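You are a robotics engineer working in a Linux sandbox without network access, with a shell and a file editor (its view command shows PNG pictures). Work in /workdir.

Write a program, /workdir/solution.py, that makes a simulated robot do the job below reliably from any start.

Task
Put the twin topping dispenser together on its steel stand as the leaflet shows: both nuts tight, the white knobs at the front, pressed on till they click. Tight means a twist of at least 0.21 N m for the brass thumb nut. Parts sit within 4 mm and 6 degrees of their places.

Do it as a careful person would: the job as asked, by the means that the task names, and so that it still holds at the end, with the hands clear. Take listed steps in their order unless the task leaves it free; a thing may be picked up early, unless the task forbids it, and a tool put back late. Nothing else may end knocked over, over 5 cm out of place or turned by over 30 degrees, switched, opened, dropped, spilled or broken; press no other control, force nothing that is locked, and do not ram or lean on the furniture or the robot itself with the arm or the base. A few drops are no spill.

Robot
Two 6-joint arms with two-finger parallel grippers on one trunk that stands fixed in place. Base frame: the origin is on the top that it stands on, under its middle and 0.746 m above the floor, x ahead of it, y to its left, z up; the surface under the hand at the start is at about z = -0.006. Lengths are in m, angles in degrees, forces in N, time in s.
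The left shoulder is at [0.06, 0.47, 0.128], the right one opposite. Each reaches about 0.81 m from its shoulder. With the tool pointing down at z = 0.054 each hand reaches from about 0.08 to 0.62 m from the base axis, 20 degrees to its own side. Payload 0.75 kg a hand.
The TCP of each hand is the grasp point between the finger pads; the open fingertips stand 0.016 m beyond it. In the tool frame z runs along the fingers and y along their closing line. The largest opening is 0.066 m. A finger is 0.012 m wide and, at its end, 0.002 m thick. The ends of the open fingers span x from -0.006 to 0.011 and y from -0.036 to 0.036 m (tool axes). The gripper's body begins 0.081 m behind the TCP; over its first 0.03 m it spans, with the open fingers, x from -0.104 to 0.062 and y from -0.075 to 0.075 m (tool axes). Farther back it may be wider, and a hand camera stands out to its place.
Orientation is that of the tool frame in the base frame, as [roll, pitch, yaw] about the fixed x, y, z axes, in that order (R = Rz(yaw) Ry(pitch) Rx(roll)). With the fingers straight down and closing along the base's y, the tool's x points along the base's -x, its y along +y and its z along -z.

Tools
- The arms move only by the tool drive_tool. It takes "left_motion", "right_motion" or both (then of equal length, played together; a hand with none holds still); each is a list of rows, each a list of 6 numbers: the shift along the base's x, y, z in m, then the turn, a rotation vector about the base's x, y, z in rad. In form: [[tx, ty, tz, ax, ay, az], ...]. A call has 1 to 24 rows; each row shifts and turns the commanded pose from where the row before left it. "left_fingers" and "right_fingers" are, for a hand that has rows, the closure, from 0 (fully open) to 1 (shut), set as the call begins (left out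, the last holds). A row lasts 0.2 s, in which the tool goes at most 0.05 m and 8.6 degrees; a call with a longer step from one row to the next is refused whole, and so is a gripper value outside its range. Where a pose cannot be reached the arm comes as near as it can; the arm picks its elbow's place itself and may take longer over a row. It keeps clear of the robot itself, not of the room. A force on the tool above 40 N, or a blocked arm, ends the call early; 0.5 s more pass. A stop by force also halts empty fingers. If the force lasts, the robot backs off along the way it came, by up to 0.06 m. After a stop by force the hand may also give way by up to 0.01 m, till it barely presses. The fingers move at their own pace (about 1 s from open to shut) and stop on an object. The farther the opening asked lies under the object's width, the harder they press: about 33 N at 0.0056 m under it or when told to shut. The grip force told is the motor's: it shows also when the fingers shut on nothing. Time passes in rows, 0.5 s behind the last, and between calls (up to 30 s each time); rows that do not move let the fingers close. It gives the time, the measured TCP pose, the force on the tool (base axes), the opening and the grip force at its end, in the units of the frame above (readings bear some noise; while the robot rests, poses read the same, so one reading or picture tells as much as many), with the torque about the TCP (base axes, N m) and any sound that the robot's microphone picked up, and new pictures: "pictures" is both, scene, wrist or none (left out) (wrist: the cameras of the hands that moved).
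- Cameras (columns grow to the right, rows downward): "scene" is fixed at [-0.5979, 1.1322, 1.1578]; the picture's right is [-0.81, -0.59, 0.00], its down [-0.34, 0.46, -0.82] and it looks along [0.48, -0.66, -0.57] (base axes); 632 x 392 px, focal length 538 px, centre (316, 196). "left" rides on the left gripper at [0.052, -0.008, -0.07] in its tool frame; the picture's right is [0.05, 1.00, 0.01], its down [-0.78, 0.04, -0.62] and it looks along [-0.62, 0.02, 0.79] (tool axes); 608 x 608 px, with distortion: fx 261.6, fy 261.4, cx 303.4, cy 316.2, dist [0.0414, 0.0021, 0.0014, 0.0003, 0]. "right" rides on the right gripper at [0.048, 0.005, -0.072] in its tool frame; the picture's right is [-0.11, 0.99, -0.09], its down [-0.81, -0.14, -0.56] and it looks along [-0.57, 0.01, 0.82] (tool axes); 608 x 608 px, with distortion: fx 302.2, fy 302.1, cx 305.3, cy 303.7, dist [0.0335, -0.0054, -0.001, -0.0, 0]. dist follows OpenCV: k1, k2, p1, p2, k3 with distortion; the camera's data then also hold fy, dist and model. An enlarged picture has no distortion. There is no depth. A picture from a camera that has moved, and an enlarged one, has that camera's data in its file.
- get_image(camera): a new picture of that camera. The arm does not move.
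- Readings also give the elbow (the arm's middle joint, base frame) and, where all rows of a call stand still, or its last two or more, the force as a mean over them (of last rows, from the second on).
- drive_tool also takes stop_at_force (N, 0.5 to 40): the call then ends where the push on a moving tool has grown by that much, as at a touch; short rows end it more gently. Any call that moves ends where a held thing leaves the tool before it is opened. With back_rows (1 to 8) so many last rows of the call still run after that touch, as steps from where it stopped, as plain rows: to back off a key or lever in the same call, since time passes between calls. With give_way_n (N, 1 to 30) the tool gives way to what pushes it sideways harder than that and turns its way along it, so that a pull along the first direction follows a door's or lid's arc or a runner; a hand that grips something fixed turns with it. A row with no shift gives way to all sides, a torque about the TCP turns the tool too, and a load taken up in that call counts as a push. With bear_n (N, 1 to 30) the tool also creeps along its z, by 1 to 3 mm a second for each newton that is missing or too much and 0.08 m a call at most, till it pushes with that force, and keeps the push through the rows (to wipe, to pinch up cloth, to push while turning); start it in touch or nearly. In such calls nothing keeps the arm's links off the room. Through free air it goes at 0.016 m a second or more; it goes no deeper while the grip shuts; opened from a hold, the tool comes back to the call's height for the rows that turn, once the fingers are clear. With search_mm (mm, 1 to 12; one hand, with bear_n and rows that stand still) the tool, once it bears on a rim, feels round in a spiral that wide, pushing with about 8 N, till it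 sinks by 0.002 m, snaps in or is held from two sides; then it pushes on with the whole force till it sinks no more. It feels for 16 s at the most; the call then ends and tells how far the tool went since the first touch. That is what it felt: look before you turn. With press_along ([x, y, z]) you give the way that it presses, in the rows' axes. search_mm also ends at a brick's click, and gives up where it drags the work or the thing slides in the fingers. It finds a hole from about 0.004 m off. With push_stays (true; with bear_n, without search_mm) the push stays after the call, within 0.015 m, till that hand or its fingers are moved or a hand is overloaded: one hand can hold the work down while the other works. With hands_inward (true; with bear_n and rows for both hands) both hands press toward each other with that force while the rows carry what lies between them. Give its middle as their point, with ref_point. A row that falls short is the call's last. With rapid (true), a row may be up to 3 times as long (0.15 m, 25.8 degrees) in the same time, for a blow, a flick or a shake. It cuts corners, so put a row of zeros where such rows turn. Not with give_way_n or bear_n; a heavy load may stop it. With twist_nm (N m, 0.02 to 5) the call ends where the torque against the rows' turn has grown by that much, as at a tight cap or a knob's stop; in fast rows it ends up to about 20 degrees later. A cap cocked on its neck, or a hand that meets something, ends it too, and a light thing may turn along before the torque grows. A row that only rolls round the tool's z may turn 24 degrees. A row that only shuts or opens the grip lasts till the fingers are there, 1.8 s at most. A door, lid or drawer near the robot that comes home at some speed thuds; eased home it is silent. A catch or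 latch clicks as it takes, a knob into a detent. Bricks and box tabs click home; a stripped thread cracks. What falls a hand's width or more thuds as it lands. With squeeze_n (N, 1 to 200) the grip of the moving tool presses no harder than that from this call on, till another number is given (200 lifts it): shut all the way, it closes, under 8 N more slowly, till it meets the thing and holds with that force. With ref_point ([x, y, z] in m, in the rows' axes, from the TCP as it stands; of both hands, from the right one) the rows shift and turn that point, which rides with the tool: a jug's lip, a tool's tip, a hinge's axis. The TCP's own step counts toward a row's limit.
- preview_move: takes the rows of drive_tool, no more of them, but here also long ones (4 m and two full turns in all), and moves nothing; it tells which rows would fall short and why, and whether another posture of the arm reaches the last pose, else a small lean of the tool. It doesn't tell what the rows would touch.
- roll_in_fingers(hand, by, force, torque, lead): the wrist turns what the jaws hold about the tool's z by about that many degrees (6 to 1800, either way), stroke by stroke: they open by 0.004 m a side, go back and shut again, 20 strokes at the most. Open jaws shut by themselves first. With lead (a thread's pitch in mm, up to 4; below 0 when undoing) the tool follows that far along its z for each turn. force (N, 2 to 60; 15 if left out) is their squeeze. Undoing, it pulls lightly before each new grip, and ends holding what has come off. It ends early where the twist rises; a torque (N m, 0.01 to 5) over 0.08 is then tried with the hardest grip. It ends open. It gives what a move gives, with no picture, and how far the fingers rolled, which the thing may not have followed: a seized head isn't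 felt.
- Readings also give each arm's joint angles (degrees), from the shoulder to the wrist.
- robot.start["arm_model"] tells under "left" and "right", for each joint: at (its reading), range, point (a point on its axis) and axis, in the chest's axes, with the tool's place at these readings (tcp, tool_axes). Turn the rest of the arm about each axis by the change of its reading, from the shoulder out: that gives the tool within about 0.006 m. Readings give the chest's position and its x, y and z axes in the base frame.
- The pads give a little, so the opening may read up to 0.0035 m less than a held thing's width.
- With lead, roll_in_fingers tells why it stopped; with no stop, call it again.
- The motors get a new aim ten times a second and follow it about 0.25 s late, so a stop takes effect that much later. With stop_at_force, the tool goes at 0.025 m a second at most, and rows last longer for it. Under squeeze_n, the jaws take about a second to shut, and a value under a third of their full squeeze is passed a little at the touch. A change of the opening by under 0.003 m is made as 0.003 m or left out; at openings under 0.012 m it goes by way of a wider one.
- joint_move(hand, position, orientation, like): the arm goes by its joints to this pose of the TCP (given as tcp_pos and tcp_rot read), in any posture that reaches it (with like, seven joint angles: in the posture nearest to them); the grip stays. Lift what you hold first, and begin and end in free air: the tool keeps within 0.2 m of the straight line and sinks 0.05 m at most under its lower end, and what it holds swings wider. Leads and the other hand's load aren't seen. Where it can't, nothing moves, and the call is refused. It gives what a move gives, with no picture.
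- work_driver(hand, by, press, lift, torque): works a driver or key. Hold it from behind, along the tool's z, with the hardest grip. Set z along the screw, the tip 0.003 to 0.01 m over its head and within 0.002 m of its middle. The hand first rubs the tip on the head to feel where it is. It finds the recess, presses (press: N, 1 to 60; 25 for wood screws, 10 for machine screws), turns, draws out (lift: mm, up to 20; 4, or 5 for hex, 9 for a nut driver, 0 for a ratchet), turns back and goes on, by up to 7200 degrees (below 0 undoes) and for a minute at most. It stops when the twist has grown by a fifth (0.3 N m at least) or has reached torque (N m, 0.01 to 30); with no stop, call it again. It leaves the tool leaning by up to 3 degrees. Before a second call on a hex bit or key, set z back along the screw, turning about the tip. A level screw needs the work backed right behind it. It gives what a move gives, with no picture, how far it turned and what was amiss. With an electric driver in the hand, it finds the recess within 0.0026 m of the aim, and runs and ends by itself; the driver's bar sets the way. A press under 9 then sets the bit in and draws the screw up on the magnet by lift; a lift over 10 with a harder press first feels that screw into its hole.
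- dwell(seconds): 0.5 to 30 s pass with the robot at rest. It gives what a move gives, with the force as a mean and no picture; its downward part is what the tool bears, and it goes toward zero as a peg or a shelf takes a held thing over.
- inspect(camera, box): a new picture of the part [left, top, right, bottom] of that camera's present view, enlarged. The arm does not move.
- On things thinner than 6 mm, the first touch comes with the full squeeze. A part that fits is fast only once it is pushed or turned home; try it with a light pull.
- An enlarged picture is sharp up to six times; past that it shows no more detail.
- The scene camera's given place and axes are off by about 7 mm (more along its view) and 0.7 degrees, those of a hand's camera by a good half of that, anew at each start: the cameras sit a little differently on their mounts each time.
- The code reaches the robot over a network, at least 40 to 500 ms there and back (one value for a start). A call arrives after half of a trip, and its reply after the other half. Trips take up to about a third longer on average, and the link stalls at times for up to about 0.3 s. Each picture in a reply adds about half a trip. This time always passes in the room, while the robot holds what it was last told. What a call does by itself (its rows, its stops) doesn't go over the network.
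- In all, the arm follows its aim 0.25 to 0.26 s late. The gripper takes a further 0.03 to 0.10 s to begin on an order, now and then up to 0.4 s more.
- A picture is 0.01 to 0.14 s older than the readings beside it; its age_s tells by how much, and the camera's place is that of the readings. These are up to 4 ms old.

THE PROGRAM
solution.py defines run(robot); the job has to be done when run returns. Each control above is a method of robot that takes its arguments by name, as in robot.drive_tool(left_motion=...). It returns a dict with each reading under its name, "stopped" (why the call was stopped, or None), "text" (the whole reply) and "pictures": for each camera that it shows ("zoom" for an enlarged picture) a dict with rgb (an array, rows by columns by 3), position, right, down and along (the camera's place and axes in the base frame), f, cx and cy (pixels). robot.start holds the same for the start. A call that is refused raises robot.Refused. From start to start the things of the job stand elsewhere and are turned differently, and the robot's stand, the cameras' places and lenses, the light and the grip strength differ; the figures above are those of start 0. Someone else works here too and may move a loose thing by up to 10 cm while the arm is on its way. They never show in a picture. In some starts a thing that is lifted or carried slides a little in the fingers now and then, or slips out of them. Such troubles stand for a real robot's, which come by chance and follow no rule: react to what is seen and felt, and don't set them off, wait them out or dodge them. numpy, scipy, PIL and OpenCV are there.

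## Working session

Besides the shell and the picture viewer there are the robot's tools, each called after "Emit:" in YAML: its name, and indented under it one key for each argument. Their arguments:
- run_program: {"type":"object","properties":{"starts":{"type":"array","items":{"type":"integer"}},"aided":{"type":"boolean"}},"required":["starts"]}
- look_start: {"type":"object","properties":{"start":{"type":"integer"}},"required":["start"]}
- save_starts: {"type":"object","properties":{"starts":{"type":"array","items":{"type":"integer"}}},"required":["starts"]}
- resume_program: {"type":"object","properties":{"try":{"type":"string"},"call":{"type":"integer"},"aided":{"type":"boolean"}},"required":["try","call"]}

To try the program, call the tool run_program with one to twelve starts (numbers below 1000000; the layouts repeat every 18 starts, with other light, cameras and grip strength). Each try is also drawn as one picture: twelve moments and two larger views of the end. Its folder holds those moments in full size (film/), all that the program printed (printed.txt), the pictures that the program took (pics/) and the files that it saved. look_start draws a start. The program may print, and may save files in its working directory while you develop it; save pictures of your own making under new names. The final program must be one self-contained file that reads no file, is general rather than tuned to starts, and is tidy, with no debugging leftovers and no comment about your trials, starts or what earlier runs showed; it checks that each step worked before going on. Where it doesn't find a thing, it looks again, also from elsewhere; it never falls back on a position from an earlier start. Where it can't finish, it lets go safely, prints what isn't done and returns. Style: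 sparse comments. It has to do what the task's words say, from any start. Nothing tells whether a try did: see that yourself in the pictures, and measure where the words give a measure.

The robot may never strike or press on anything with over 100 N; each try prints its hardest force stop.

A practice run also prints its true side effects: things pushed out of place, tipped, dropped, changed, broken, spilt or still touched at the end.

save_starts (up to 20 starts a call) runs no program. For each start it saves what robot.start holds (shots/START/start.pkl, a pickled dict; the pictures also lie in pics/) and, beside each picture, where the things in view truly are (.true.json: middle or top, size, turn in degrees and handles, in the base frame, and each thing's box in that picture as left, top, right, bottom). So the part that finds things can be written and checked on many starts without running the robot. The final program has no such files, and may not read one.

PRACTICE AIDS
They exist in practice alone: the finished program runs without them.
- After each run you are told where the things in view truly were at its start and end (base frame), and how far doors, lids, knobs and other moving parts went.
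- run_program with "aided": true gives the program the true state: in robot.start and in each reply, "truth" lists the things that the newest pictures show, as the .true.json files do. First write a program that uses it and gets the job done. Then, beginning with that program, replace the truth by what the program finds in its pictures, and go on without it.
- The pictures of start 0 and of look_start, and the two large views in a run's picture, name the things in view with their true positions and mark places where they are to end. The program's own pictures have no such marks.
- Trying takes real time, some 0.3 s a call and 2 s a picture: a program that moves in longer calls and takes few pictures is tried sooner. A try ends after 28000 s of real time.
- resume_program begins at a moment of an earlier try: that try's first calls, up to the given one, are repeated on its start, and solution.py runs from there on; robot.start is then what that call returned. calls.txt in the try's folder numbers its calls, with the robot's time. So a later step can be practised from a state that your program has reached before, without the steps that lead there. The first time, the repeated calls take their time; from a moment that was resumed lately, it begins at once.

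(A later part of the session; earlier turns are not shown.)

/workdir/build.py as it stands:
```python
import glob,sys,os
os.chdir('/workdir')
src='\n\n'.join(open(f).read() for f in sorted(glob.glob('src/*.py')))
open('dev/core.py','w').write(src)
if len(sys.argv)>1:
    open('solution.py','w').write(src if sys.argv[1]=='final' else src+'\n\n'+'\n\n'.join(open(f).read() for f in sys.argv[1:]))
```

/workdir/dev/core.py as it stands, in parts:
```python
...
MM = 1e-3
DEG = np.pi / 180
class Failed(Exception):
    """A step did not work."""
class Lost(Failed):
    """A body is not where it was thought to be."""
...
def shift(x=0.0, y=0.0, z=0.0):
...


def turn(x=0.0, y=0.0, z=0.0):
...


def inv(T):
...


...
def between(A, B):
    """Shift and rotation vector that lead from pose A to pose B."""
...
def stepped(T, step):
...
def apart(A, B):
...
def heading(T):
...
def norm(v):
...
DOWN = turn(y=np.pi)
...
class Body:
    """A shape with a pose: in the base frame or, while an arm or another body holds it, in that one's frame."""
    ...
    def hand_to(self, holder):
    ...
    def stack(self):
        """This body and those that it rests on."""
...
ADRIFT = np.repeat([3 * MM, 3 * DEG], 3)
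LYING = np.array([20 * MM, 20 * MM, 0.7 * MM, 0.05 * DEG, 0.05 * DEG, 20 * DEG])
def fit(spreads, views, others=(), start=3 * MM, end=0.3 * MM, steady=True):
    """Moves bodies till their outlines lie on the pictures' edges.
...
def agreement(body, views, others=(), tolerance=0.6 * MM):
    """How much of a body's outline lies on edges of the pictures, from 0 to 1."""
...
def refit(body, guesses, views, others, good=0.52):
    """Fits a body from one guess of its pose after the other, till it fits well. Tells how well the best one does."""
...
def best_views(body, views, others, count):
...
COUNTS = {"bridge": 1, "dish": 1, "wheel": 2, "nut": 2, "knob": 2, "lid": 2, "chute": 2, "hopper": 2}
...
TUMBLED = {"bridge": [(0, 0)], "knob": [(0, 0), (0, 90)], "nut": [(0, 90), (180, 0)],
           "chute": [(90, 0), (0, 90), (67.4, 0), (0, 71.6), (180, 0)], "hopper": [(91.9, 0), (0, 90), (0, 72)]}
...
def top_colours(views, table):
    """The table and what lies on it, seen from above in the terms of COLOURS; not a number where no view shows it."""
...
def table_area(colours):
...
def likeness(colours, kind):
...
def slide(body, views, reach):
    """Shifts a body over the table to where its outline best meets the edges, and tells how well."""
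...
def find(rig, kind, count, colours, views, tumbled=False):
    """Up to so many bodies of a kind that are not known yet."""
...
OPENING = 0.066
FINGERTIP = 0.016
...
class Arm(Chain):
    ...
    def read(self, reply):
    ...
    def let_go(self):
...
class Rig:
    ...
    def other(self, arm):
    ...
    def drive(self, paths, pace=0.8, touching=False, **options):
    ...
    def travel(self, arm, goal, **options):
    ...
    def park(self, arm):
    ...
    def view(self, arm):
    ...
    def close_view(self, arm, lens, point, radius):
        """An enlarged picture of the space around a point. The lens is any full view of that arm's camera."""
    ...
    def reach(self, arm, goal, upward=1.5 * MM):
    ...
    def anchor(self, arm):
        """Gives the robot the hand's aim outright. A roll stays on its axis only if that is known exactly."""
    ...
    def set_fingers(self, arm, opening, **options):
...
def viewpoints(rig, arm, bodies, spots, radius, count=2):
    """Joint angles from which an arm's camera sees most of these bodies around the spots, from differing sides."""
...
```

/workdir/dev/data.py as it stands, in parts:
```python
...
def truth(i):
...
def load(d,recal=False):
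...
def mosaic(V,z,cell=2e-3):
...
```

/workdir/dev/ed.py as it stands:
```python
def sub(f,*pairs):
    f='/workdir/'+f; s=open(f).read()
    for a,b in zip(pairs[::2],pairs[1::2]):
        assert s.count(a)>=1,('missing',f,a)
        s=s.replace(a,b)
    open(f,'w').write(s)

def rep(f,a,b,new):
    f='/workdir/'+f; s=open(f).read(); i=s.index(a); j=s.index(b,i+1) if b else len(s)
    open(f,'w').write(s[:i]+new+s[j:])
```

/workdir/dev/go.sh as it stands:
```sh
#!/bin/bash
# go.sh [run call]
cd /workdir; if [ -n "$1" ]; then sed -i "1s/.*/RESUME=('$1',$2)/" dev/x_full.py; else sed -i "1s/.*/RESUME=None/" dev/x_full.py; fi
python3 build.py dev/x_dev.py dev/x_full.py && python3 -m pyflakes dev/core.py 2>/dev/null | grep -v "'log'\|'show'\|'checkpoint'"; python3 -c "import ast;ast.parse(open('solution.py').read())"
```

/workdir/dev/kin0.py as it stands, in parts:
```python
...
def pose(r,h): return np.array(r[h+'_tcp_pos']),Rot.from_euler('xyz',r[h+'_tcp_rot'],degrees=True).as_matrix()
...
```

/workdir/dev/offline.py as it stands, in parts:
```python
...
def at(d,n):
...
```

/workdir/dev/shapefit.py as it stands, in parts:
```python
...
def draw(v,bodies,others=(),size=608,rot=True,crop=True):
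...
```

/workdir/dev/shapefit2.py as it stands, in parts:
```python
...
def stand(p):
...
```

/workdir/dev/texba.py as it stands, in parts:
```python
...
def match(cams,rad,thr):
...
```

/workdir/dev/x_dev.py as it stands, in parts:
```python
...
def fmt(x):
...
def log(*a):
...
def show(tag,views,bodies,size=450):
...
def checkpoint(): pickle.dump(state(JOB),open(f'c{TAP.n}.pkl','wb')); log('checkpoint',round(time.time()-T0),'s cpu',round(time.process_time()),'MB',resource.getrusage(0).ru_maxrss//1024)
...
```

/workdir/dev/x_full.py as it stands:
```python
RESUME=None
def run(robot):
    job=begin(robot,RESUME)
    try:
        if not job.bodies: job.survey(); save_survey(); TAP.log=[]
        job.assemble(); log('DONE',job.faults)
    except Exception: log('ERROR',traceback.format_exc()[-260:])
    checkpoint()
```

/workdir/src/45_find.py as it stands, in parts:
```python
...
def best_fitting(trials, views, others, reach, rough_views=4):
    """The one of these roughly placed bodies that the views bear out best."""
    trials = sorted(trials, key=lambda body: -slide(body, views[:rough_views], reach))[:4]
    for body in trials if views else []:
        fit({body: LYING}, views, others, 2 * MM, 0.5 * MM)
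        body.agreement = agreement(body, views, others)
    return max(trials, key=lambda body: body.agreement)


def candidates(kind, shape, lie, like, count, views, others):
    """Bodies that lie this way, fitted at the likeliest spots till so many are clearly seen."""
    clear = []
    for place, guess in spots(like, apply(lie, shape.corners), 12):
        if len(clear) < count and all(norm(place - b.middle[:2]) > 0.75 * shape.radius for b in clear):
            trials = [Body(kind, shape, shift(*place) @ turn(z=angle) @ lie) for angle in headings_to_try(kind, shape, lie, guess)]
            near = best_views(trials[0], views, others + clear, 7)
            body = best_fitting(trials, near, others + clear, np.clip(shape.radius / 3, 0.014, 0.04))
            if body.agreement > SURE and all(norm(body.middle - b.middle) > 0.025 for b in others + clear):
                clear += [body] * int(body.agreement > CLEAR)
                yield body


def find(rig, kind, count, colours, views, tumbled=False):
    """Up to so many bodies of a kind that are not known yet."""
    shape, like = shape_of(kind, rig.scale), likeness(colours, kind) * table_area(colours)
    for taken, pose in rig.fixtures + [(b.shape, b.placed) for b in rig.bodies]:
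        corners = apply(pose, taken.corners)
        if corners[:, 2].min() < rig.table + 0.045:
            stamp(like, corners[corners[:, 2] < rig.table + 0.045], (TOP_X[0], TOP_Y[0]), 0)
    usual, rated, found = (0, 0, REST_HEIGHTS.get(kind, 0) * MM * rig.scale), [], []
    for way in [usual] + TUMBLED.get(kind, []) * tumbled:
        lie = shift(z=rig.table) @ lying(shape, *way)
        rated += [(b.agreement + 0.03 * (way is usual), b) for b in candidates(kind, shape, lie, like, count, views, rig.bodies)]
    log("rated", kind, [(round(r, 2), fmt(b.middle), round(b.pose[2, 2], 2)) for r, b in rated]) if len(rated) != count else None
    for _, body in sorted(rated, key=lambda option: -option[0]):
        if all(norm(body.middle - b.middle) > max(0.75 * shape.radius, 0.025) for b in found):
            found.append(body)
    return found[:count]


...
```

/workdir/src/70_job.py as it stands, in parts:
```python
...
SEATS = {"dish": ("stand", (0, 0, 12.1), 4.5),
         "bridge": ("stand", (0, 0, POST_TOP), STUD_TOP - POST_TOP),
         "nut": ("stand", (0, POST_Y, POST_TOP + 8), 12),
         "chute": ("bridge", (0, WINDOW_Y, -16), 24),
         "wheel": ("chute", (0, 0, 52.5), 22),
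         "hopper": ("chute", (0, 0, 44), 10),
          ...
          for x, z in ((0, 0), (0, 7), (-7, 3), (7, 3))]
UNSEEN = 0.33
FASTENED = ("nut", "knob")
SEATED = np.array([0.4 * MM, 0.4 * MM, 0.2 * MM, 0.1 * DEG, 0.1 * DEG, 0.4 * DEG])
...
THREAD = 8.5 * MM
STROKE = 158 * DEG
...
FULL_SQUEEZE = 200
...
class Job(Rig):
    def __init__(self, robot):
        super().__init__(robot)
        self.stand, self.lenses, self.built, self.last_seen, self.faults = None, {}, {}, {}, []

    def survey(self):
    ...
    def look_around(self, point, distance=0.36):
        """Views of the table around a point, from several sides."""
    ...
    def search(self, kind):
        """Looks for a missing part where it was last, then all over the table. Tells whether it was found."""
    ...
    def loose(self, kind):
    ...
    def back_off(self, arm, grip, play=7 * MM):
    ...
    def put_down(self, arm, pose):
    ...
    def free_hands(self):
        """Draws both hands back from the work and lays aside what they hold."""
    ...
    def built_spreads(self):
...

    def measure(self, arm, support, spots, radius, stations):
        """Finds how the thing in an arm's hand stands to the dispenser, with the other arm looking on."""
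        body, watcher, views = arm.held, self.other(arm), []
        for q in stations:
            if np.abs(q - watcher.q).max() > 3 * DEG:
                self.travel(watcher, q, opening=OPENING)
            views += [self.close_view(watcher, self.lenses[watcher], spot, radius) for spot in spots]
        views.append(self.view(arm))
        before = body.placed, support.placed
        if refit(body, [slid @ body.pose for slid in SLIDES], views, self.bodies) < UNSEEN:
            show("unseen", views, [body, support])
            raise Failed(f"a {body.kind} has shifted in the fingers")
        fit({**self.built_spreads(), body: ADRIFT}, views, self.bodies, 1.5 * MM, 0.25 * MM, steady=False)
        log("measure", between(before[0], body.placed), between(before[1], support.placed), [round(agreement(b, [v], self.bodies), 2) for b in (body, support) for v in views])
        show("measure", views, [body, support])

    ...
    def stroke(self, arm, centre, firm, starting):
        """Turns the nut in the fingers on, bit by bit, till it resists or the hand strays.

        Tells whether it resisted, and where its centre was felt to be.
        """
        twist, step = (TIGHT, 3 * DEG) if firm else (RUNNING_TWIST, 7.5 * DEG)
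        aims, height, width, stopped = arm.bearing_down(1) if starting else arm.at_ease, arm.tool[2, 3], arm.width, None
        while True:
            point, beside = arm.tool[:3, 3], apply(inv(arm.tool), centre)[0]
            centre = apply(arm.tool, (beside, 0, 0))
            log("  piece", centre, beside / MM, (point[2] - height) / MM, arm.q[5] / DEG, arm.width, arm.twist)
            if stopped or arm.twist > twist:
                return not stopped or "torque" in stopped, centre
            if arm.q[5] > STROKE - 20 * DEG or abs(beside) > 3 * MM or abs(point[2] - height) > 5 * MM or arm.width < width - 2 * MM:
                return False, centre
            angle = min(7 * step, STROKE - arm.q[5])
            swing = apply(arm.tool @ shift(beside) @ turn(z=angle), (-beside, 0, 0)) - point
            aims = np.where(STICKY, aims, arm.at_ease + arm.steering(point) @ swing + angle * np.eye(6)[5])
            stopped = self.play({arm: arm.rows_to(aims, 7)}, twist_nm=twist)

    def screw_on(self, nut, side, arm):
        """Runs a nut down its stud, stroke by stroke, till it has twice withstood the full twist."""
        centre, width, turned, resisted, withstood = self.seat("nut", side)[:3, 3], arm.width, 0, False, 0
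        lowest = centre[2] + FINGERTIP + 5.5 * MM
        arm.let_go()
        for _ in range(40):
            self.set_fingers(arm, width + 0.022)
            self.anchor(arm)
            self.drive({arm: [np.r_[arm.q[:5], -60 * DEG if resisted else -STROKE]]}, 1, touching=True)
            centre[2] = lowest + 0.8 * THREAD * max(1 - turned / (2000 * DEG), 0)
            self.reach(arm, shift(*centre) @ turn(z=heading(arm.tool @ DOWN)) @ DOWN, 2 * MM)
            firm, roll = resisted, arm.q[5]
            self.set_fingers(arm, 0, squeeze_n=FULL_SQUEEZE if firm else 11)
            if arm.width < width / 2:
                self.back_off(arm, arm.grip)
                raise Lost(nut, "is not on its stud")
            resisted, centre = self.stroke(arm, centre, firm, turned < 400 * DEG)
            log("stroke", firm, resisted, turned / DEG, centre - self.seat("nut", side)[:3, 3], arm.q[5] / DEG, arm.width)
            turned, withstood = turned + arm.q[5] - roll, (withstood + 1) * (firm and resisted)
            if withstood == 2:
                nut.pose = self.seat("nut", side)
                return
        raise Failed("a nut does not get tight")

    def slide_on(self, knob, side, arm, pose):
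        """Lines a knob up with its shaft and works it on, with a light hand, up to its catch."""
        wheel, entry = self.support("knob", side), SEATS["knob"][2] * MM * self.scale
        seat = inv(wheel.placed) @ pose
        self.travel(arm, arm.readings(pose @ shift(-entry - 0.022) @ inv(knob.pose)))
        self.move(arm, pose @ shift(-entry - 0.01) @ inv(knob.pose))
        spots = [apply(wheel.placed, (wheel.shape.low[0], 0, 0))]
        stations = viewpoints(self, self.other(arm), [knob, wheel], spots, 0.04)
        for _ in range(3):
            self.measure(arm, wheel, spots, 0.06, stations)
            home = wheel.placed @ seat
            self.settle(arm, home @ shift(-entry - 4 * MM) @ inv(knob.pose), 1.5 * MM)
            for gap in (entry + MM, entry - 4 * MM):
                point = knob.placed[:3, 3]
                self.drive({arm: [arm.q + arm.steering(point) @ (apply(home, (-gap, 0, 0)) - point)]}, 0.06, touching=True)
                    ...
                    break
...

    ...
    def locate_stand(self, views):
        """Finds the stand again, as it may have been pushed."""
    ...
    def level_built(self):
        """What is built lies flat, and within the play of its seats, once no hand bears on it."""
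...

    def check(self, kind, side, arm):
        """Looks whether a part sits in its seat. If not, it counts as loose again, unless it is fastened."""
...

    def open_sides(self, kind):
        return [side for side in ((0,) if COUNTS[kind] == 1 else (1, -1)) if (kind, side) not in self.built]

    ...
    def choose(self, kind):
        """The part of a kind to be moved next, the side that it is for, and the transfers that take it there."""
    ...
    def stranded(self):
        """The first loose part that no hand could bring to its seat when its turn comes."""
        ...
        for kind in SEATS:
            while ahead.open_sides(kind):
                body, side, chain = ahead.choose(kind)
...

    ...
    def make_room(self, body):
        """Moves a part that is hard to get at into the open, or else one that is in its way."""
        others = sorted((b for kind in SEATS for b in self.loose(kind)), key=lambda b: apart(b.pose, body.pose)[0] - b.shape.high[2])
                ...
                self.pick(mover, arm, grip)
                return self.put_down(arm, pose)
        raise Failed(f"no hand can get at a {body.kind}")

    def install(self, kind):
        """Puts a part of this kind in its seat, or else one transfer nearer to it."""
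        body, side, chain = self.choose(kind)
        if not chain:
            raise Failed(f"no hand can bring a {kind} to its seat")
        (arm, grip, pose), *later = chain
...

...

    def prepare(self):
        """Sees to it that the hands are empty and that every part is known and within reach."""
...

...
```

```bash
cd /workdir && python3 - <<'E'
exec(open('/workdir/dev/ed.py').read())
rep('src/70_job.py','    def screw_on','    def slide_on','''    def run_down(self, arm, centre, width):
        """Runs a nut down its stud, stroke by stroke, till it has twice withstood the full twist."""
        lowest, turned, resisted, withstood = centre[2] + FINGERTIP + 5.5 * MM, 0, False, 0
        for _ in range(30):
            self.set_fingers(arm, width + 0.022)
            self.anchor(arm)
            self.drive({arm: [np.r_[arm.q[:5], -60 * DEG if resisted else -STROKE]]}, 1, touching=True)
            height = lowest + 0.8 * THREAD * max(1 - turned / (2000 * DEG), 0)
            self.reach(arm, shift(*centre[:2], height) @ turn(z=heading(arm.tool @ DOWN)) @ DOWN, 2 * MM)
            firm, roll = resisted, arm.q[5]
            self.set_fingers(arm, 0, squeeze_n=FULL_SQUEEZE if firm else 14)
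            if abs(arm.width - width) > 4 * MM:
                raise Failed("the fingers miss a nut")
            resisted, centre = self.stroke(arm, centre, firm, turned < 400 * DEG)
            log("stroke", firm, resisted, turned / DEG, centre, arm.q[5] / DEG, arm.width)
            turned, withstood = turned + arm.q[5] - roll, (withstood + 1) * (firm and resisted)
            if withstood == 2:
                return
        raise Failed("a nut turns on and on")

    def screw_on(self, nut, side, arm):
        """Tightens the nut that has been set on a stud, beginning anew after a mishap if it is still there."""
        width = arm.width
        arm.let_go()
        for _ in range(3):
            nut.pose = self.seat("nut", side)
            with contextlib.suppress(Failed):
                return self.run_down(arm, nut.pose[:3, 3], width)
            self.back_off(arm, arm.grip, 0.02)
            views = [self.view(a) for a in self.arms]
            self.locate_stand(views)
            if refit(nut, [self.seat("nut", side) @ shift(z=z * MM) for z in (9, 5, 0)], views, self.bodies) < UNSEEN:
                raise Lost(nut, "fell off its stud")
        self.faults.append("a nut does not get tight")

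''')
sub('src/70_job.py','''            log("  piece", centre, beside / MM, (point[2] - height) / MM, arm.q[5] / DEG, arm.width, arm.twist)
''','')
rep('src/70_job.py','    def check(','    def open_sides','''    def sits_right(self, kind, side, views):
        body, released = self.built[kind, side], self.built[kind, side].pose
        self.level_built()
        seat = inv(body.holder.placed) @ self.seat(kind, side)
        rolls = range(0, 60, 12) if kind == "wheel" else [0]
        refit(body, [seat @ turn(x=roll * DEG) for roll in rolls] + [released], views, self.bodies, 0.6)
        fit({**self.built_spreads(), body: ADRIFT}, views, self.bodies, 1.5 * MM, 0.25 * MM, steady=False)
        miss, body.agreement = between(seat, body.pose), agreement(body, views, self.bodies, 0.8 * MM)
        askew = np.arccos(body.pose[0, 0]) if kind == "wheel" else norm(miss[3:])
        log("seated", miss, body.agreement)
        show("seated", views, [body, body.holder])
        if kind in FASTENED:
            return body.agreement > UNSEEN and norm(miss[:3]) < 5 * MM
        return body.agreement > UNSEEN and norm(miss[:3]) < 3.5 * MM and miss[2] < 2 * MM and askew < 4.5 * DEG

    def check(self, kind, side, arm):
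        """Looks whether a part sits in its seat. If not, it counts as loose again, unless it is fastened."""
        body, watcher = self.built[kind, side], self.other(arm)
        spots, radius = [self.seat(kind, side)[:3, 3]], max(0.07, body.shape.radius)
        views = self.watch(watcher, [watcher.q], spots, radius) + [self.view(arm)]
        right = self.sits_right(kind, side, views)
        if not right:
            self.locate_stand([self.view(a) for a in self.arms])
            views += self.watch(watcher, viewpoints(self, watcher, body.stack()[:2], spots, radius, 3), spots, radius)
            right = self.sits_right(kind, side, views)
        if kind in FASTENED:
            self.faults += [] if right else [f"a {kind} is fast, but not seen in its place"]
            body.pose = inv(body.holder.placed) @ self.seat(kind, side)
        elif not right:
            self.built.pop((kind, side)).hand_to(None)
            raise Lost(body, "is not in its seat") if body.agreement < UNSEEN else Failed(f"a {kind} does not sit right")
        self.level_built()

''')
rep('src/70_job.py','    def measure(','        before = body.placed, support','''    def watch(self, watcher, stations, spots, radius):
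        """Close views of the spots from each of these joint angles."""
        views = []
        for q in stations:
            if np.abs(q - watcher.q).max() > 3 * DEG:
                self.travel(watcher, q, opening=OPENING)
            views += [self.close_view(watcher, self.lenses[watcher], spot, radius) for spot in spots]
        return views

    def measure(self, arm, support, spots, radius, stations):
        """Finds how the thing in an arm's hand stands to the dispenser, with the other arm looking on."""
        body, views = arm.held, self.watch(self.other(arm), stations, spots, radius) + [self.view(arm)]
''')
sub('src/70_job.py','            while ahead.open_sides(kind):','            while ahead.loose(kind):',
'''        """Moves a part that is hard to get at into the open, or else one that is in its way."""''','''        """Moves a part that is hard to get at into the open, or else one that is in its way. Tells whether it could."""''',
'''                return self.put_down(arm, pose)
        raise Failed(f"no hand can get at a {body.kind}")
''','''                self.put_down(arm, pose)
                return True
        return False
''','''        body, side, chain = self.choose(kind)
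        if not chain:
            raise''','''        if not self.loose(kind):
            raise Failed(f"a {kind} is nowhere to be seen")
        body, side, chain = self.choose(kind)
        if not chain:
            raise''')
rep('src/70_job.py','    def prepare(',None,'''    def prepare(self, due):
        """Sees to it that every part is known and within reach. One that isn't found is looked for again when it is due."""
        for kind in SEATS:
            while len(self.loose(kind)) < len(self.open_sides(kind)) and (kind == due or kind not in self.missed):
                checkpoint()
                if not self.search(kind):
                    self.missed.add(kind)
                    break
        for _ in range(4):
            if not (body := self.stranded()) or not self.make_room(body):
                break

    def assemble(self):
        tries, trouble = collections.Counter(), None
        while kinds := [kind for kind in SEATS if self.open_sides(kind)]:
            checkpoint()
            due = kinds[0]
            if tries[due] > 4 + 4 * COUNTS[due]:
                raise Failed(trouble or f"too many tries with a {due}")
            try:
                if trouble:
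                    self.free_hands()
                    self.locate_stand(self.look_around(self.stand.pose[:3, 3]))
                if trouble or not tries:
                    self.prepare(due)
                self.install(due)
                trouble = None
            except Exception as mishap:
                log("FAILED", mishap if isinstance(mishap, Failed) else traceback.format_exc()[-500:])
                trouble = mishap
                if isinstance(mishap, Lost):
                    self.bodies.remove(mishap.body)
                    self.last_seen[mishap.body.kind] = mishap.body.pose[:2, 3]
            tries[due] += 1

    def withdraw(self):
        """Lays aside what the hands still hold and parks them, as far as that can be done."""
        for arm in self.arms * 2:
            with contextlib.suppress(Exception):
                self.free_hands()
                self.park(arm)

    def report(self):
        undone = [f"the {SIDE_NAMES[side]}{kind} is not in place" for kind in SEATS for side in self.open_sides(kind)]
        return "Not done: " + "; ".join(self.faults + undone) if self.faults or undone else "The dispenser is put together."


def run(robot):
    job = Job(robot)
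    try:
        job.survey()
        job.assemble()
    except Exception as trouble:
        job.faults.append(str(trouble))
    job.withdraw()
    print(job.report())
''')
sub('src/70_job.py','''        self.stand, self.lenses, self.built, self.last_seen, self.faults = None, {}, {}, {}, []
''','''        self.stand, self.lenses, self.built = None, {}, {}
        self.last_seen, self.missed, self.faults = {}, set(), []
''','UNSEEN = 0.33\n','SIDE_NAMES = {0: "", 1: "left ", -1: "right "}\nUNSEEN = 0.33\n')
sub('dev/x_full.py',"job.assemble(); log('DONE',job.faults)","job.assemble(); job.withdraw(); log('DONE',job.report())")
E
python3 build.py; cat > dev/t_find.py <<'E'
from offline import *
cv2.setNumThreads(1)
for d in sys.argv[1:]:
    j=at(d,35); old=j.bodies; rig,V=load(d); V=V[:22]; C=top_colours(V,rig.table); j.bodies=[]; out=''; t0=time.time()
    for k,n in {'stand':1,**COUNTS}.items():
        f=find(j,k,n,C,V,tumbled=k=='nut' or 'T' in os.environ); j.bodies+=f; out+=f' {k}'+' MISSING'*(len(f)<n)
        for b in f:
            e=min([apart(b.pose,t.pose)[0] for t in old if t.kind==k] or [0]); out+=f'{b.agreement:.2f}'[1:]+('!!' if e>.004 else '')
        if k=='bridge': j.bodies+=[b for b in old if b.kind=='leaflet']
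    print(d,round(time.time()-t0),out)
E
cd dev; (python3 t_find.py 031_start3 031_start6 033_start0 033_start1 033_start5 033_start7 & python3 t_find.py 037_start{4,8,9,10,11,12}; wait) 2>&1 | cut -c1-330
```

```text
0 rated nut [(0.66, '[175.6 149.3 7.0]', 1.0), (0.65, '[129.4 -6.1 7.0]', 1.0), (0.41, '[175.5 149.3 9.1]', -1.0)]
031_start3 21  stand.67 bridge.55 dish.54 wheel.60.59 nut.63.62 knob.65.60 lid.54.49 chute.55.52 hopper.52.51
0 rated nut [(0.67, '[289.4 253.5 -1.3]', 1.0), (0.59, '[214.1 -132.8 -1.4]', 1.0), (0.41, '[289.5 253.2 1.0]', -1.0)]
0 rated chute [(0.53, '[524.7 -32.1 16.3]', 1.0), (0.41, '[551.4 257.4 16.4]', 1.0), (0.56, '[553.8 255.7 16.3]', 1.0)]
031_start6 23  stand.64 bridge.61 dish.47 wheel.60.54 nut.64.56 knob.63.59 lid.53.48 chute.53.50 hopper.51.51
0 rated nut [(0.69, '[345.7 -260.7 3.0]', 1.0), (0.65, '[200.4 167.2 3.0]', 1.0), (0.42, '[346.0 -260.7 5.5]', -1.0), (0.43, '[200.5 167.2 6.4]', -1.0)]
033_start0 21  stand.70 bridge.64 dish.58 wheel.63.61 nut.66.62 knob.65.55 lid.58.52 chute.61.58 hopper.57.56
0 rated nut [(0.62, '[284.9 283.9 -0.9]', 1.0), (0.65, '[137.6 2.8 -1.2]', 1.0), (0.37, '[285.0 283.7 1.5]', -1.0), (0.42, '[137.7 2.5 1.9]', -1.0)]
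033_start1 18  stand.65 bridge.62 dish.52 wheel.65.63 nut.62.59 knob.58.57 lid.53.50 chute.60.56 hopper.61.55
0 rated dish [(0.49, '[81.5 -304.4 8.5]', 1.0), (0.46, '[79.1 -303.8 8.1]', 1.0), (0.41, '[84.4 -304.3 8.4]', 1.0)]
0 rated nut [(0.66, '[188.2 260.6 7.2]', 1.0), (0.65, '[195.6 -119.1 6.9]', 1.0), (0.39, '[188.0 260.5 8.6]', -1.0), (0.42, '[195.7 -119.4 9.6]', -1.0)]
033_start5 21  stand.69 bridge.64 dish.46 wheel.62.61 nut.63.62 knob.57.54 lid.61.57 chute.61.56 hopper.64.54
0 rated nut [(0.65, '[126.8 158.8 1.5]', 1.0), (0.7, '[225.5 -189.0 1.4]', 1.0), (0.37, '[226.4 -193.7 9.4]', -0.0), (0.42, '[126.8 158.8 4.0]', -1.0), (0.44, '[225.5 -189.0 3.8]', -1.0)]
033_start7 15  stand.70 bridge.68 dish.59 wheel.68.66 nut.67.62 knob.56.56 lid.62.55 chute.56.55 hopper.62.56
0 rated nut [(0.68, '[266.9 312.7 3.8]', 1.0), (0.67, '[250.3 -99.9 3.9]', 1.0), (0.42, '[267.0 312.7 6.3]', -1.0), (0.45, '[250.6 -100.1 7.2]', -1.0)]
037_start4 20  stand.68 bridge.61 dish.50 wheel.62.61 nut.65.64 knob.58.55 lid.58.47 chute.53.51 hopper.54.51
0 rated nut [(0.7, '[229.8 -297.3 6.4]', 1.0), (0.7, '[226.3 108.8 6.9]', 1.0), (0.44, '[229.8 -297.3 8.5]', -1.0), (0.45, '[226.4 108.9 10.0]', -1.0)]
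0 rated lid [(0.65, '[533.6 115.8 12.9]', 1.0)]
037_start8 27  stand.66 bridge.64 dish.55 wheel.65.64 nut.67.67 knob.58.47 lid MISSING.62 chute.59.56 hopper.59.59
0 rated nut [(0.68, '[315.5 140.0 0.8]', 1.0), (0.63, '[191.7 -207.1 0.5]', 1.0), (0.41, '[315.6 139.7 2.9]', -1.0), (0.4, '[191.7 -207.2 3.0]', -1.0)]
037_start9 20  stand.67 bridge.61 dish.47 wheel.60.58 nut.65.60 knob.55.54 lid.54.52 chute.55.52 hopper.54.51
0 rated nut [(0.68, '[227.1 -210.2 6.4]', 1.0), (0.66, '[304.4 216.3 6.0]', 1.0), (0.45, '[227.1 -210.2 9.0]', -1.0), (0.4, '[304.5 216.1 8.7]', -1.0)]
037_start10 17  stand.64 bridge.62 dish.51 wheel.64.58 nut.65.63 knob.60.55 lid.60.50 chute.55.49 hopper.61.51
0 rated nut [(0.72, '[344.6 306.1 5.5]', 1.0), (0.67, '[221.9 -143.4 5.5]', 1.0), (0.44, '[344.7 305.9 8.1]', -1.0), (0.46, '[221.9 -143.5 8.6]', -1.0)]
037_start11 19  stand.69 bridge.68 dish.56 wheel.69.63 nut.69.64 knob.65.64 lid.62.58 chute.59.55 hopper.59.55
0 rated dish [(0.47, '[250.5 -467.4 8.3]', 1.0), (0.41, '[253.4 -467.8 8.8]', 1.0)]
0 rated nut [(0.71, '[330.9 273.8 6.2]', 1.0), (0.67, '[329.9 -248.6 6.3]', 1.0), (0.46, '[331.1 273.6 8.4]', -1.0), (0.42, '[330.3 -248.6 8.4]', -1.0)]
037_start12 24  stand.59 bridge.64 dish.44 wheel.62.56 nut.68.64 knob.62.58 lid.62.54 chute.56.51 hopper.60.56
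```

```bash
cd /workdir/dev && cat > /tmp/t.py <<'E'
from offline import *
d='037_start8'; rig,V=load(d); V=V[:22]; C=top_colours(V,rig.table); m=mosaic(V,rig.table+.018)
L=(likeness(C,'lid')*200+table_area(C)*50).astype(np.uint8)[::-1,::-1]
cv2.imwrite('/tmp/m.png',np.vstack([m,cv2.cvtColor(L,cv2.COLOR_GRAY2BGR)]))
P=np.array([t['centre'][:2] for i in range(18) for t in truth(i)]); print(P.min(0),P.max(0)); print(P[(P[:,0]>.5)&(abs(P[:,1])>.38)].tolist())
E
PYTHONPATH=. python3 /tmp/t.py
```

```text
Traceback (most recent call last):
  File "/tmp/t.py", line 1, in <module>
    from offline import *
  File "/workdir/dev/offline.py", line 2, in <module>
    from data import *; import core
    ^^^^^^^^^^^^^^^^^^
  File "/workdir/dev/data.py", line 1, in <module>
    from core import *; import pickle,time,glob,json,os,sys
    ^^^^^^^^^^^^^^^^^^
  File "/workdir/dev/core.py", line 8, in <module>
    import cv2
ModuleNotFoundError: No module named 'cv2'
```

View /tmp/m.png

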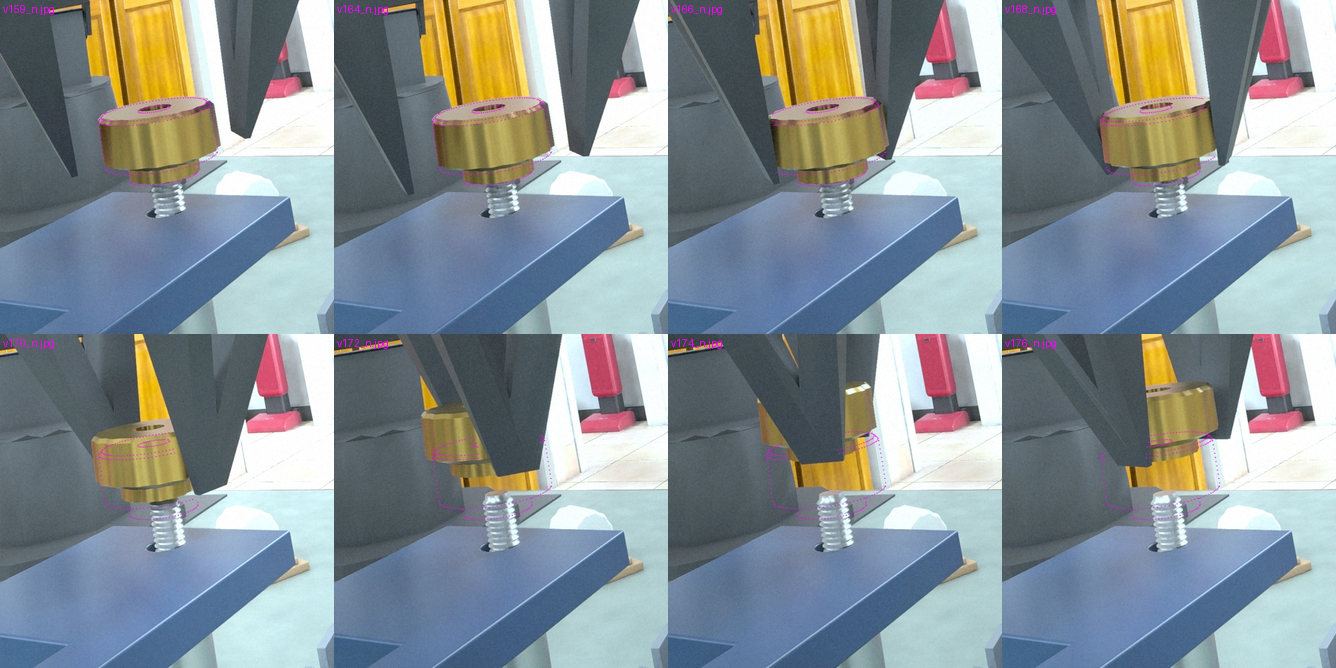

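```bash
cd /workdir/dev && cp /tmp/t.py t_tmp.py && python3 t_tmp.py
```

```text
[ 0.02 -0.55] [0.67 0.54]
[[0.515, 0.515], [0.59, -0.427], [0.548, -0.51], [0.548, -0.4], [0.593, 0.388], [0.505, -0.395]]
```

View /tmp/m.png

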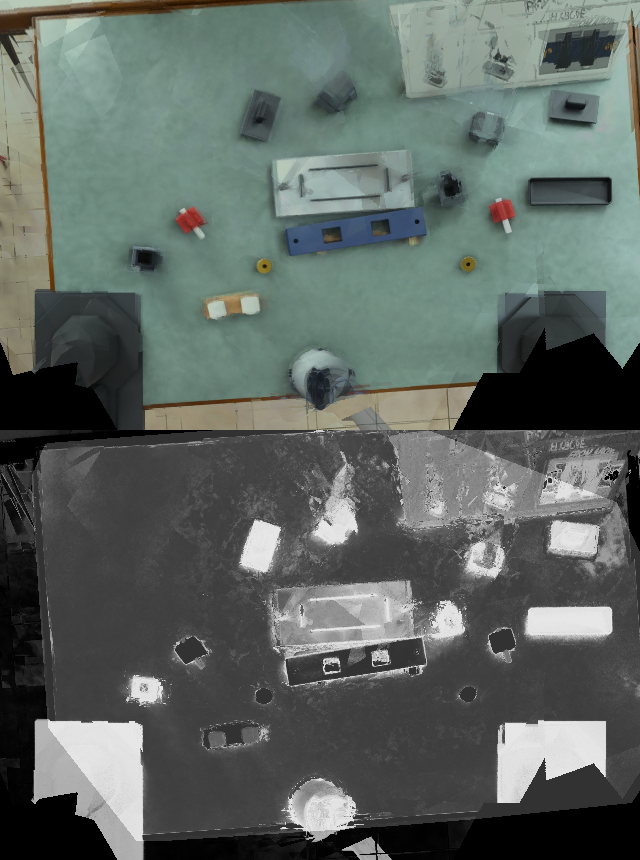

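```bash
cd /workdir/dev && cat > t_tmp.py <<'E'
from offline import *
d='037_start8'; j=at(d,35); rig,V=load(d); V=V[:22]; C=top_colours(V,rig.table)
j2=at(d,137); lid=[b for b in j2.bodies if b.kind=='lid' and b.pose[1,3]<-.4][0]; print(lid.pose[:3,3],heading(lid.pose)/DEG)
j.bodies=[b for b in j.bodies if b.kind not in('lid','chute','hopper')]
bf=core.best_fitting
def spy(t,v,*a):
    b=bf(t,v,*a); print(b.middle,round(heading(b.pose)/DEG),round(b.agreement,2),[V.index(x) for x in v]); return b
core.best_fitting=spy
find(j,'lid',2,C,V)
near=best_views(lid,V,j.bodies,7); print([(V.index(v),round(agreement(lid,[v],j.bodies),2)) for v in near])
cv2.imwrite('/tmp/m.png',np.hstack([draw(v,[lid],j.bodies,220) for v in near]))
E
python3 t_tmp.py
```

```text
[ 0.55 -0.51 -0.  ] 84.043765938254
[0.53 0.12 0.01] 162 0.62 [10, 17, 6, 8, 5, 13, 20]
[ 0.54 -0.51  0.01] 82 0.31 [3, 5, 17, 1, 13, 19, 10]
[ 0.58 -0.05  0.01] 136 0.21 [11, 10, 9, 5, 20, 12, 21]
[ 0.35 -0.23  0.01] 10 0.18 [15, 5, 21, 19, 13, 16, 1]
[0.24 0.35 0.01] 86 0.17 [2, 12, 0, 20, 6, 4, 14]
[0.51 0.12 0.01] 162 0.29 [10, 17, 8, 20, 6, 11, 12]
[ 0.58 -0.05  0.01] 137 0.21 [11, 9, 10, 20, 12, 8, 21]
[ 0.52 -0.34  0.01] 163 0.21 [9, 7, 16, 3, 17, 13, 19]
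[ 0.55 -0.52  0.01] 84 0.33 [3, 1, 5, 17, 13, 10]
[ 0.55 -0.49  0.01] 82 0.22 [17, 5, 1, 13, 19, 3, 10]
[ 0.38 -0.27  0.01] 104 0.2 [15, 5, 9, 19, 7, 16, 13]
0 rated lid [(0.65, '[533.6 115.8 12.9]', 1.0)]
[(3, 0.25), (13, 0.42), (1, 0.32), (5, 0.39), (17, 0.32), (19, 0.55)]
```

View /tmp/m.png

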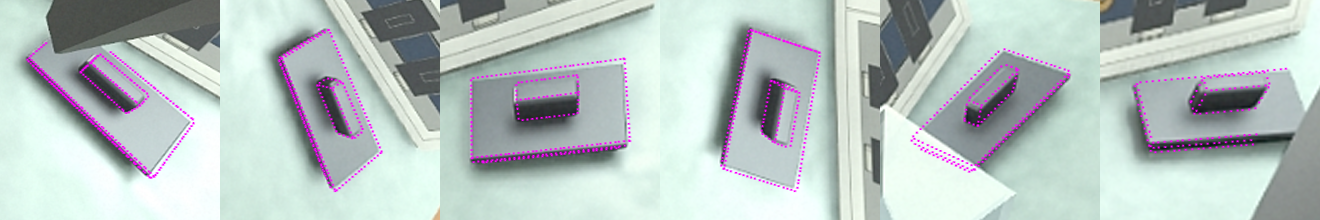

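```bash
cd /workdir/dev && cat >> t_tmp.py <<'E'
p=lid.pose
for dx in (-3,0,3):
  for a in (-2,0,2):
    lid.pose=shift(dx*MM)@p@turn(z=a*DEG); s=slide(Body('lid',lid.shape,lid.pose),near[:4],.019); fit({lid:LYING},near,j.bodies,2*MM,.5*MM); print(dx,a,round(s,3),fmt(between(p,lid.pose)),round(agreement(lid,near,j.bodies),2),end=' ')
    fit({lid:ADRIFT},near,j.bodies,2*MM,.5*MM); print(fmt(between(p,lid.pose)),round(agreement(lid,near,j.bodies),2))
E
python3 t_tmp.py | tail -9; grep -m3 "search" ../runs/037_start8/log.txt | tail -1;  grep "search" ../runs/037_start8/log.txt | head -9 | tail -4
```

```text
-3 -2 0.381 [-0.5 1.2 -0.8 | 0.0 0.0 -0.7] 0.52 [-0.9 1.1 -0.8 | 0.6 1.0 -0.3] 0.52
-3 0 0.374 [-0.5 1.1 -0.8 | 0.0 0.0 -0.7] 0.52 [-0.9 1.1 -0.8 | 0.6 1.0 -0.3] 0.52
-3 2 0.368 [-0.5 1.2 -0.8 | 0.0 0.0 -0.7] 0.52 [-0.9 1.1 -0.8 | 0.6 1.0 -0.3] 0.52
0 -2 0.386 [-0.5 1.1 -0.8 | 0.0 0.0 -0.7] 0.52 [-0.9 1.2 -0.8 | 0.5 1.0 -0.4] 0.53
0 0 0.374 [-0.5 1.1 -0.8 | 0.0 0.0 -0.7] 0.52 [-0.9 1.1 -0.8 | 0.6 1.0 -0.3] 0.52
0 2 0.36 [-0.6 1.2 -0.8 | 0.0 0.0 -0.7] 0.52 [-0.9 1.1 -0.8 | 0.6 1.0 -0.3] 0.52
3 -2 0.391 [-0.5 1.1 -0.8 | 0.0 0.0 -0.7] 0.52 [-0.9 1.2 -0.7 | 0.5 1.1 -0.4] 0.53
3 0 0.374 [-0.5 1.1 -0.8 | 0.0 0.0 -0.7] 0.52 [-0.9 1.1 -0.8 | 0.6 1.0 -0.3] 0.52
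3 2 0.359 [-0.5 1.1 -0.8 | 0.0 0.0 -0.7] 0.52 [-1.0 1.2 -0.7 | 0.6 1.0 -0.3] 0.52
66 search 4 []
78 search 4 []
91 search 4 []
103 search 4 [(array([ 0.55, -0.51, -0.  ]), 0.5671015456499293)]
792 search 4 [(array([ 0.48,  0.18, -0.  ]), 0.5841501424742311)]
```

```bash
cd /workdir && python3 - <<'E'
exec(open('/workdir/dev/ed.py').read())
rep('src/45_find.py','    trials = sorted(trials, key=lambda body: -slide','def candidates','''    def fitted(body):
        if views:
            fit({body: LYING}, views, others, 2 * MM, 0.5 * MM)
            body.agreement = agreement(body, views, others)
        return body.agreement

    level = trials[0].pose[2, 3]
    best = max(sorted(trials, key=lambda body: -slide(body, views[:rough_views], reach))[:4], key=fitted)
    twins = [Body(best.kind, best.shape, stepped(best.pose, np.r_[0, 0, level - best.pose[2, 3], 0, 0, angle * MM / best.shape.radius]))
             for angle in range(-2, 3)]
    twin = max(twins, key=lambda body: slide(body, views, 0.012))
    return twin if fitted(twin) > best.agreement else best


''')
sub('src/45_find.py','if len(rated) != count else','if len(rated) != count and kind != "nut" else')
E
python3 build.py; cd dev; (python3 t_find.py 031_start3 031_start6 033_start0 033_start1 033_start5 033_start7 & python3 t_find.py 037_start{4,8,9,10,11,12}; wait) 2>&1 | cut -c1-330
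```

```text
031_start3 25  stand.67 bridge.55 dish.55 wheel.60.59 nut.63.62 knob.65.60 lid.54.49 chute.55.52 hopper.52.51
031_start6 26  stand.64 bridge.61 dish.48 wheel.60.54 nut.64.56 knob.63.59 lid.53.48 chute.50.49 hopper.51.51
033_start0 25  stand.70 bridge.64 dish.58 wheel.63.61 nut.67.62 knob.65.55 lid.58.52 chute.61.58 hopper.57.56
033_start1 21  stand.65 bridge.62 dish.52 wheel.65.63 nut.62.59 knob.58.57 lid.53.51 chute.60.56 hopper.61.55
0 rated dish [(0.49, '[81.5 -304.4 8.5]', 1.0), (0.48, '[81.5 -304.4 8.4]', 1.0), (0.5, '[81.7 -304.5 8.4]', 1.0)]
033_start5 20  stand.69 bridge.64 dish.47 wheel.62.61 nut.63.63 knob.57.54 lid.61.57 chute.61.56 hopper.64.54
033_start7 20  stand.70 bridge.69 dish.59 wheel.68.66 nut.67.63 knob.56.56 lid.62.55 chute.56.55 hopper.62.56
037_start4 24  stand.68 bridge.61 dish.50 wheel.62.61 nut.65.64 knob.58.55 lid.58.47 chute.53.52 hopper.54.51
037_start8 28  stand.66 bridge.64 dish.55 wheel.65.64 nut.67.67 knob.58.47 lid.62.48!! chute.59.56 hopper.59.59
037_start9 23  stand.67 bridge.61 dish.47 wheel.60.58 nut.65.60 knob.55.54 lid.54.52 chute.55.52 hopper.54.51
037_start10 19  stand.64 bridge.62 dish.51 wheel.64.58 nut.66.63 knob.60.55 lid.60.50 chute.55.49 hopper.61.51
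037_start11 26  stand.69 bridge.68 dish.56 wheel.69.63 nut.69.64 knob.65.65 lid.62.58 chute.59.55 hopper.59.55
0 rated dish [(0.47, '[250.5 -467.4 8.3]', 1.0), (0.48, '[250.6 -467.3 8.5]', 1.0), (0.49, '[250.5 -467.4 8.0]', 1.0)]
037_start12 31  stand.59 bridge.64 dish.46 wheel.62.56 nut.68.64 knob.62.58 lid.62.54 chute.56.51 hopper.60.56
```

```bash
cd /workdir && cat > build.py <<'E'
import glob,sys,os,re
os.chdir('/workdir')
src='\n\n'.join(open(f).read() for f in sorted(glob.glob('src/*.py')))
open('dev/core.py','w').write(src)
final=''.join(l for l in src.splitlines(True) if not re.match(r'\s*(log\(|show\(|checkpoint\(|before = body\.)',l))
open('dev/final.py','w').write(final)
if len(sys.argv)>1:
    open('solution.py','w').write(final if sys.argv[1]=='final' else src+'\n\n'+'\n\n'.join(open(f).read() for f in sys.argv[1:]))
E
dev/go.sh
```

```text
(no output)
```

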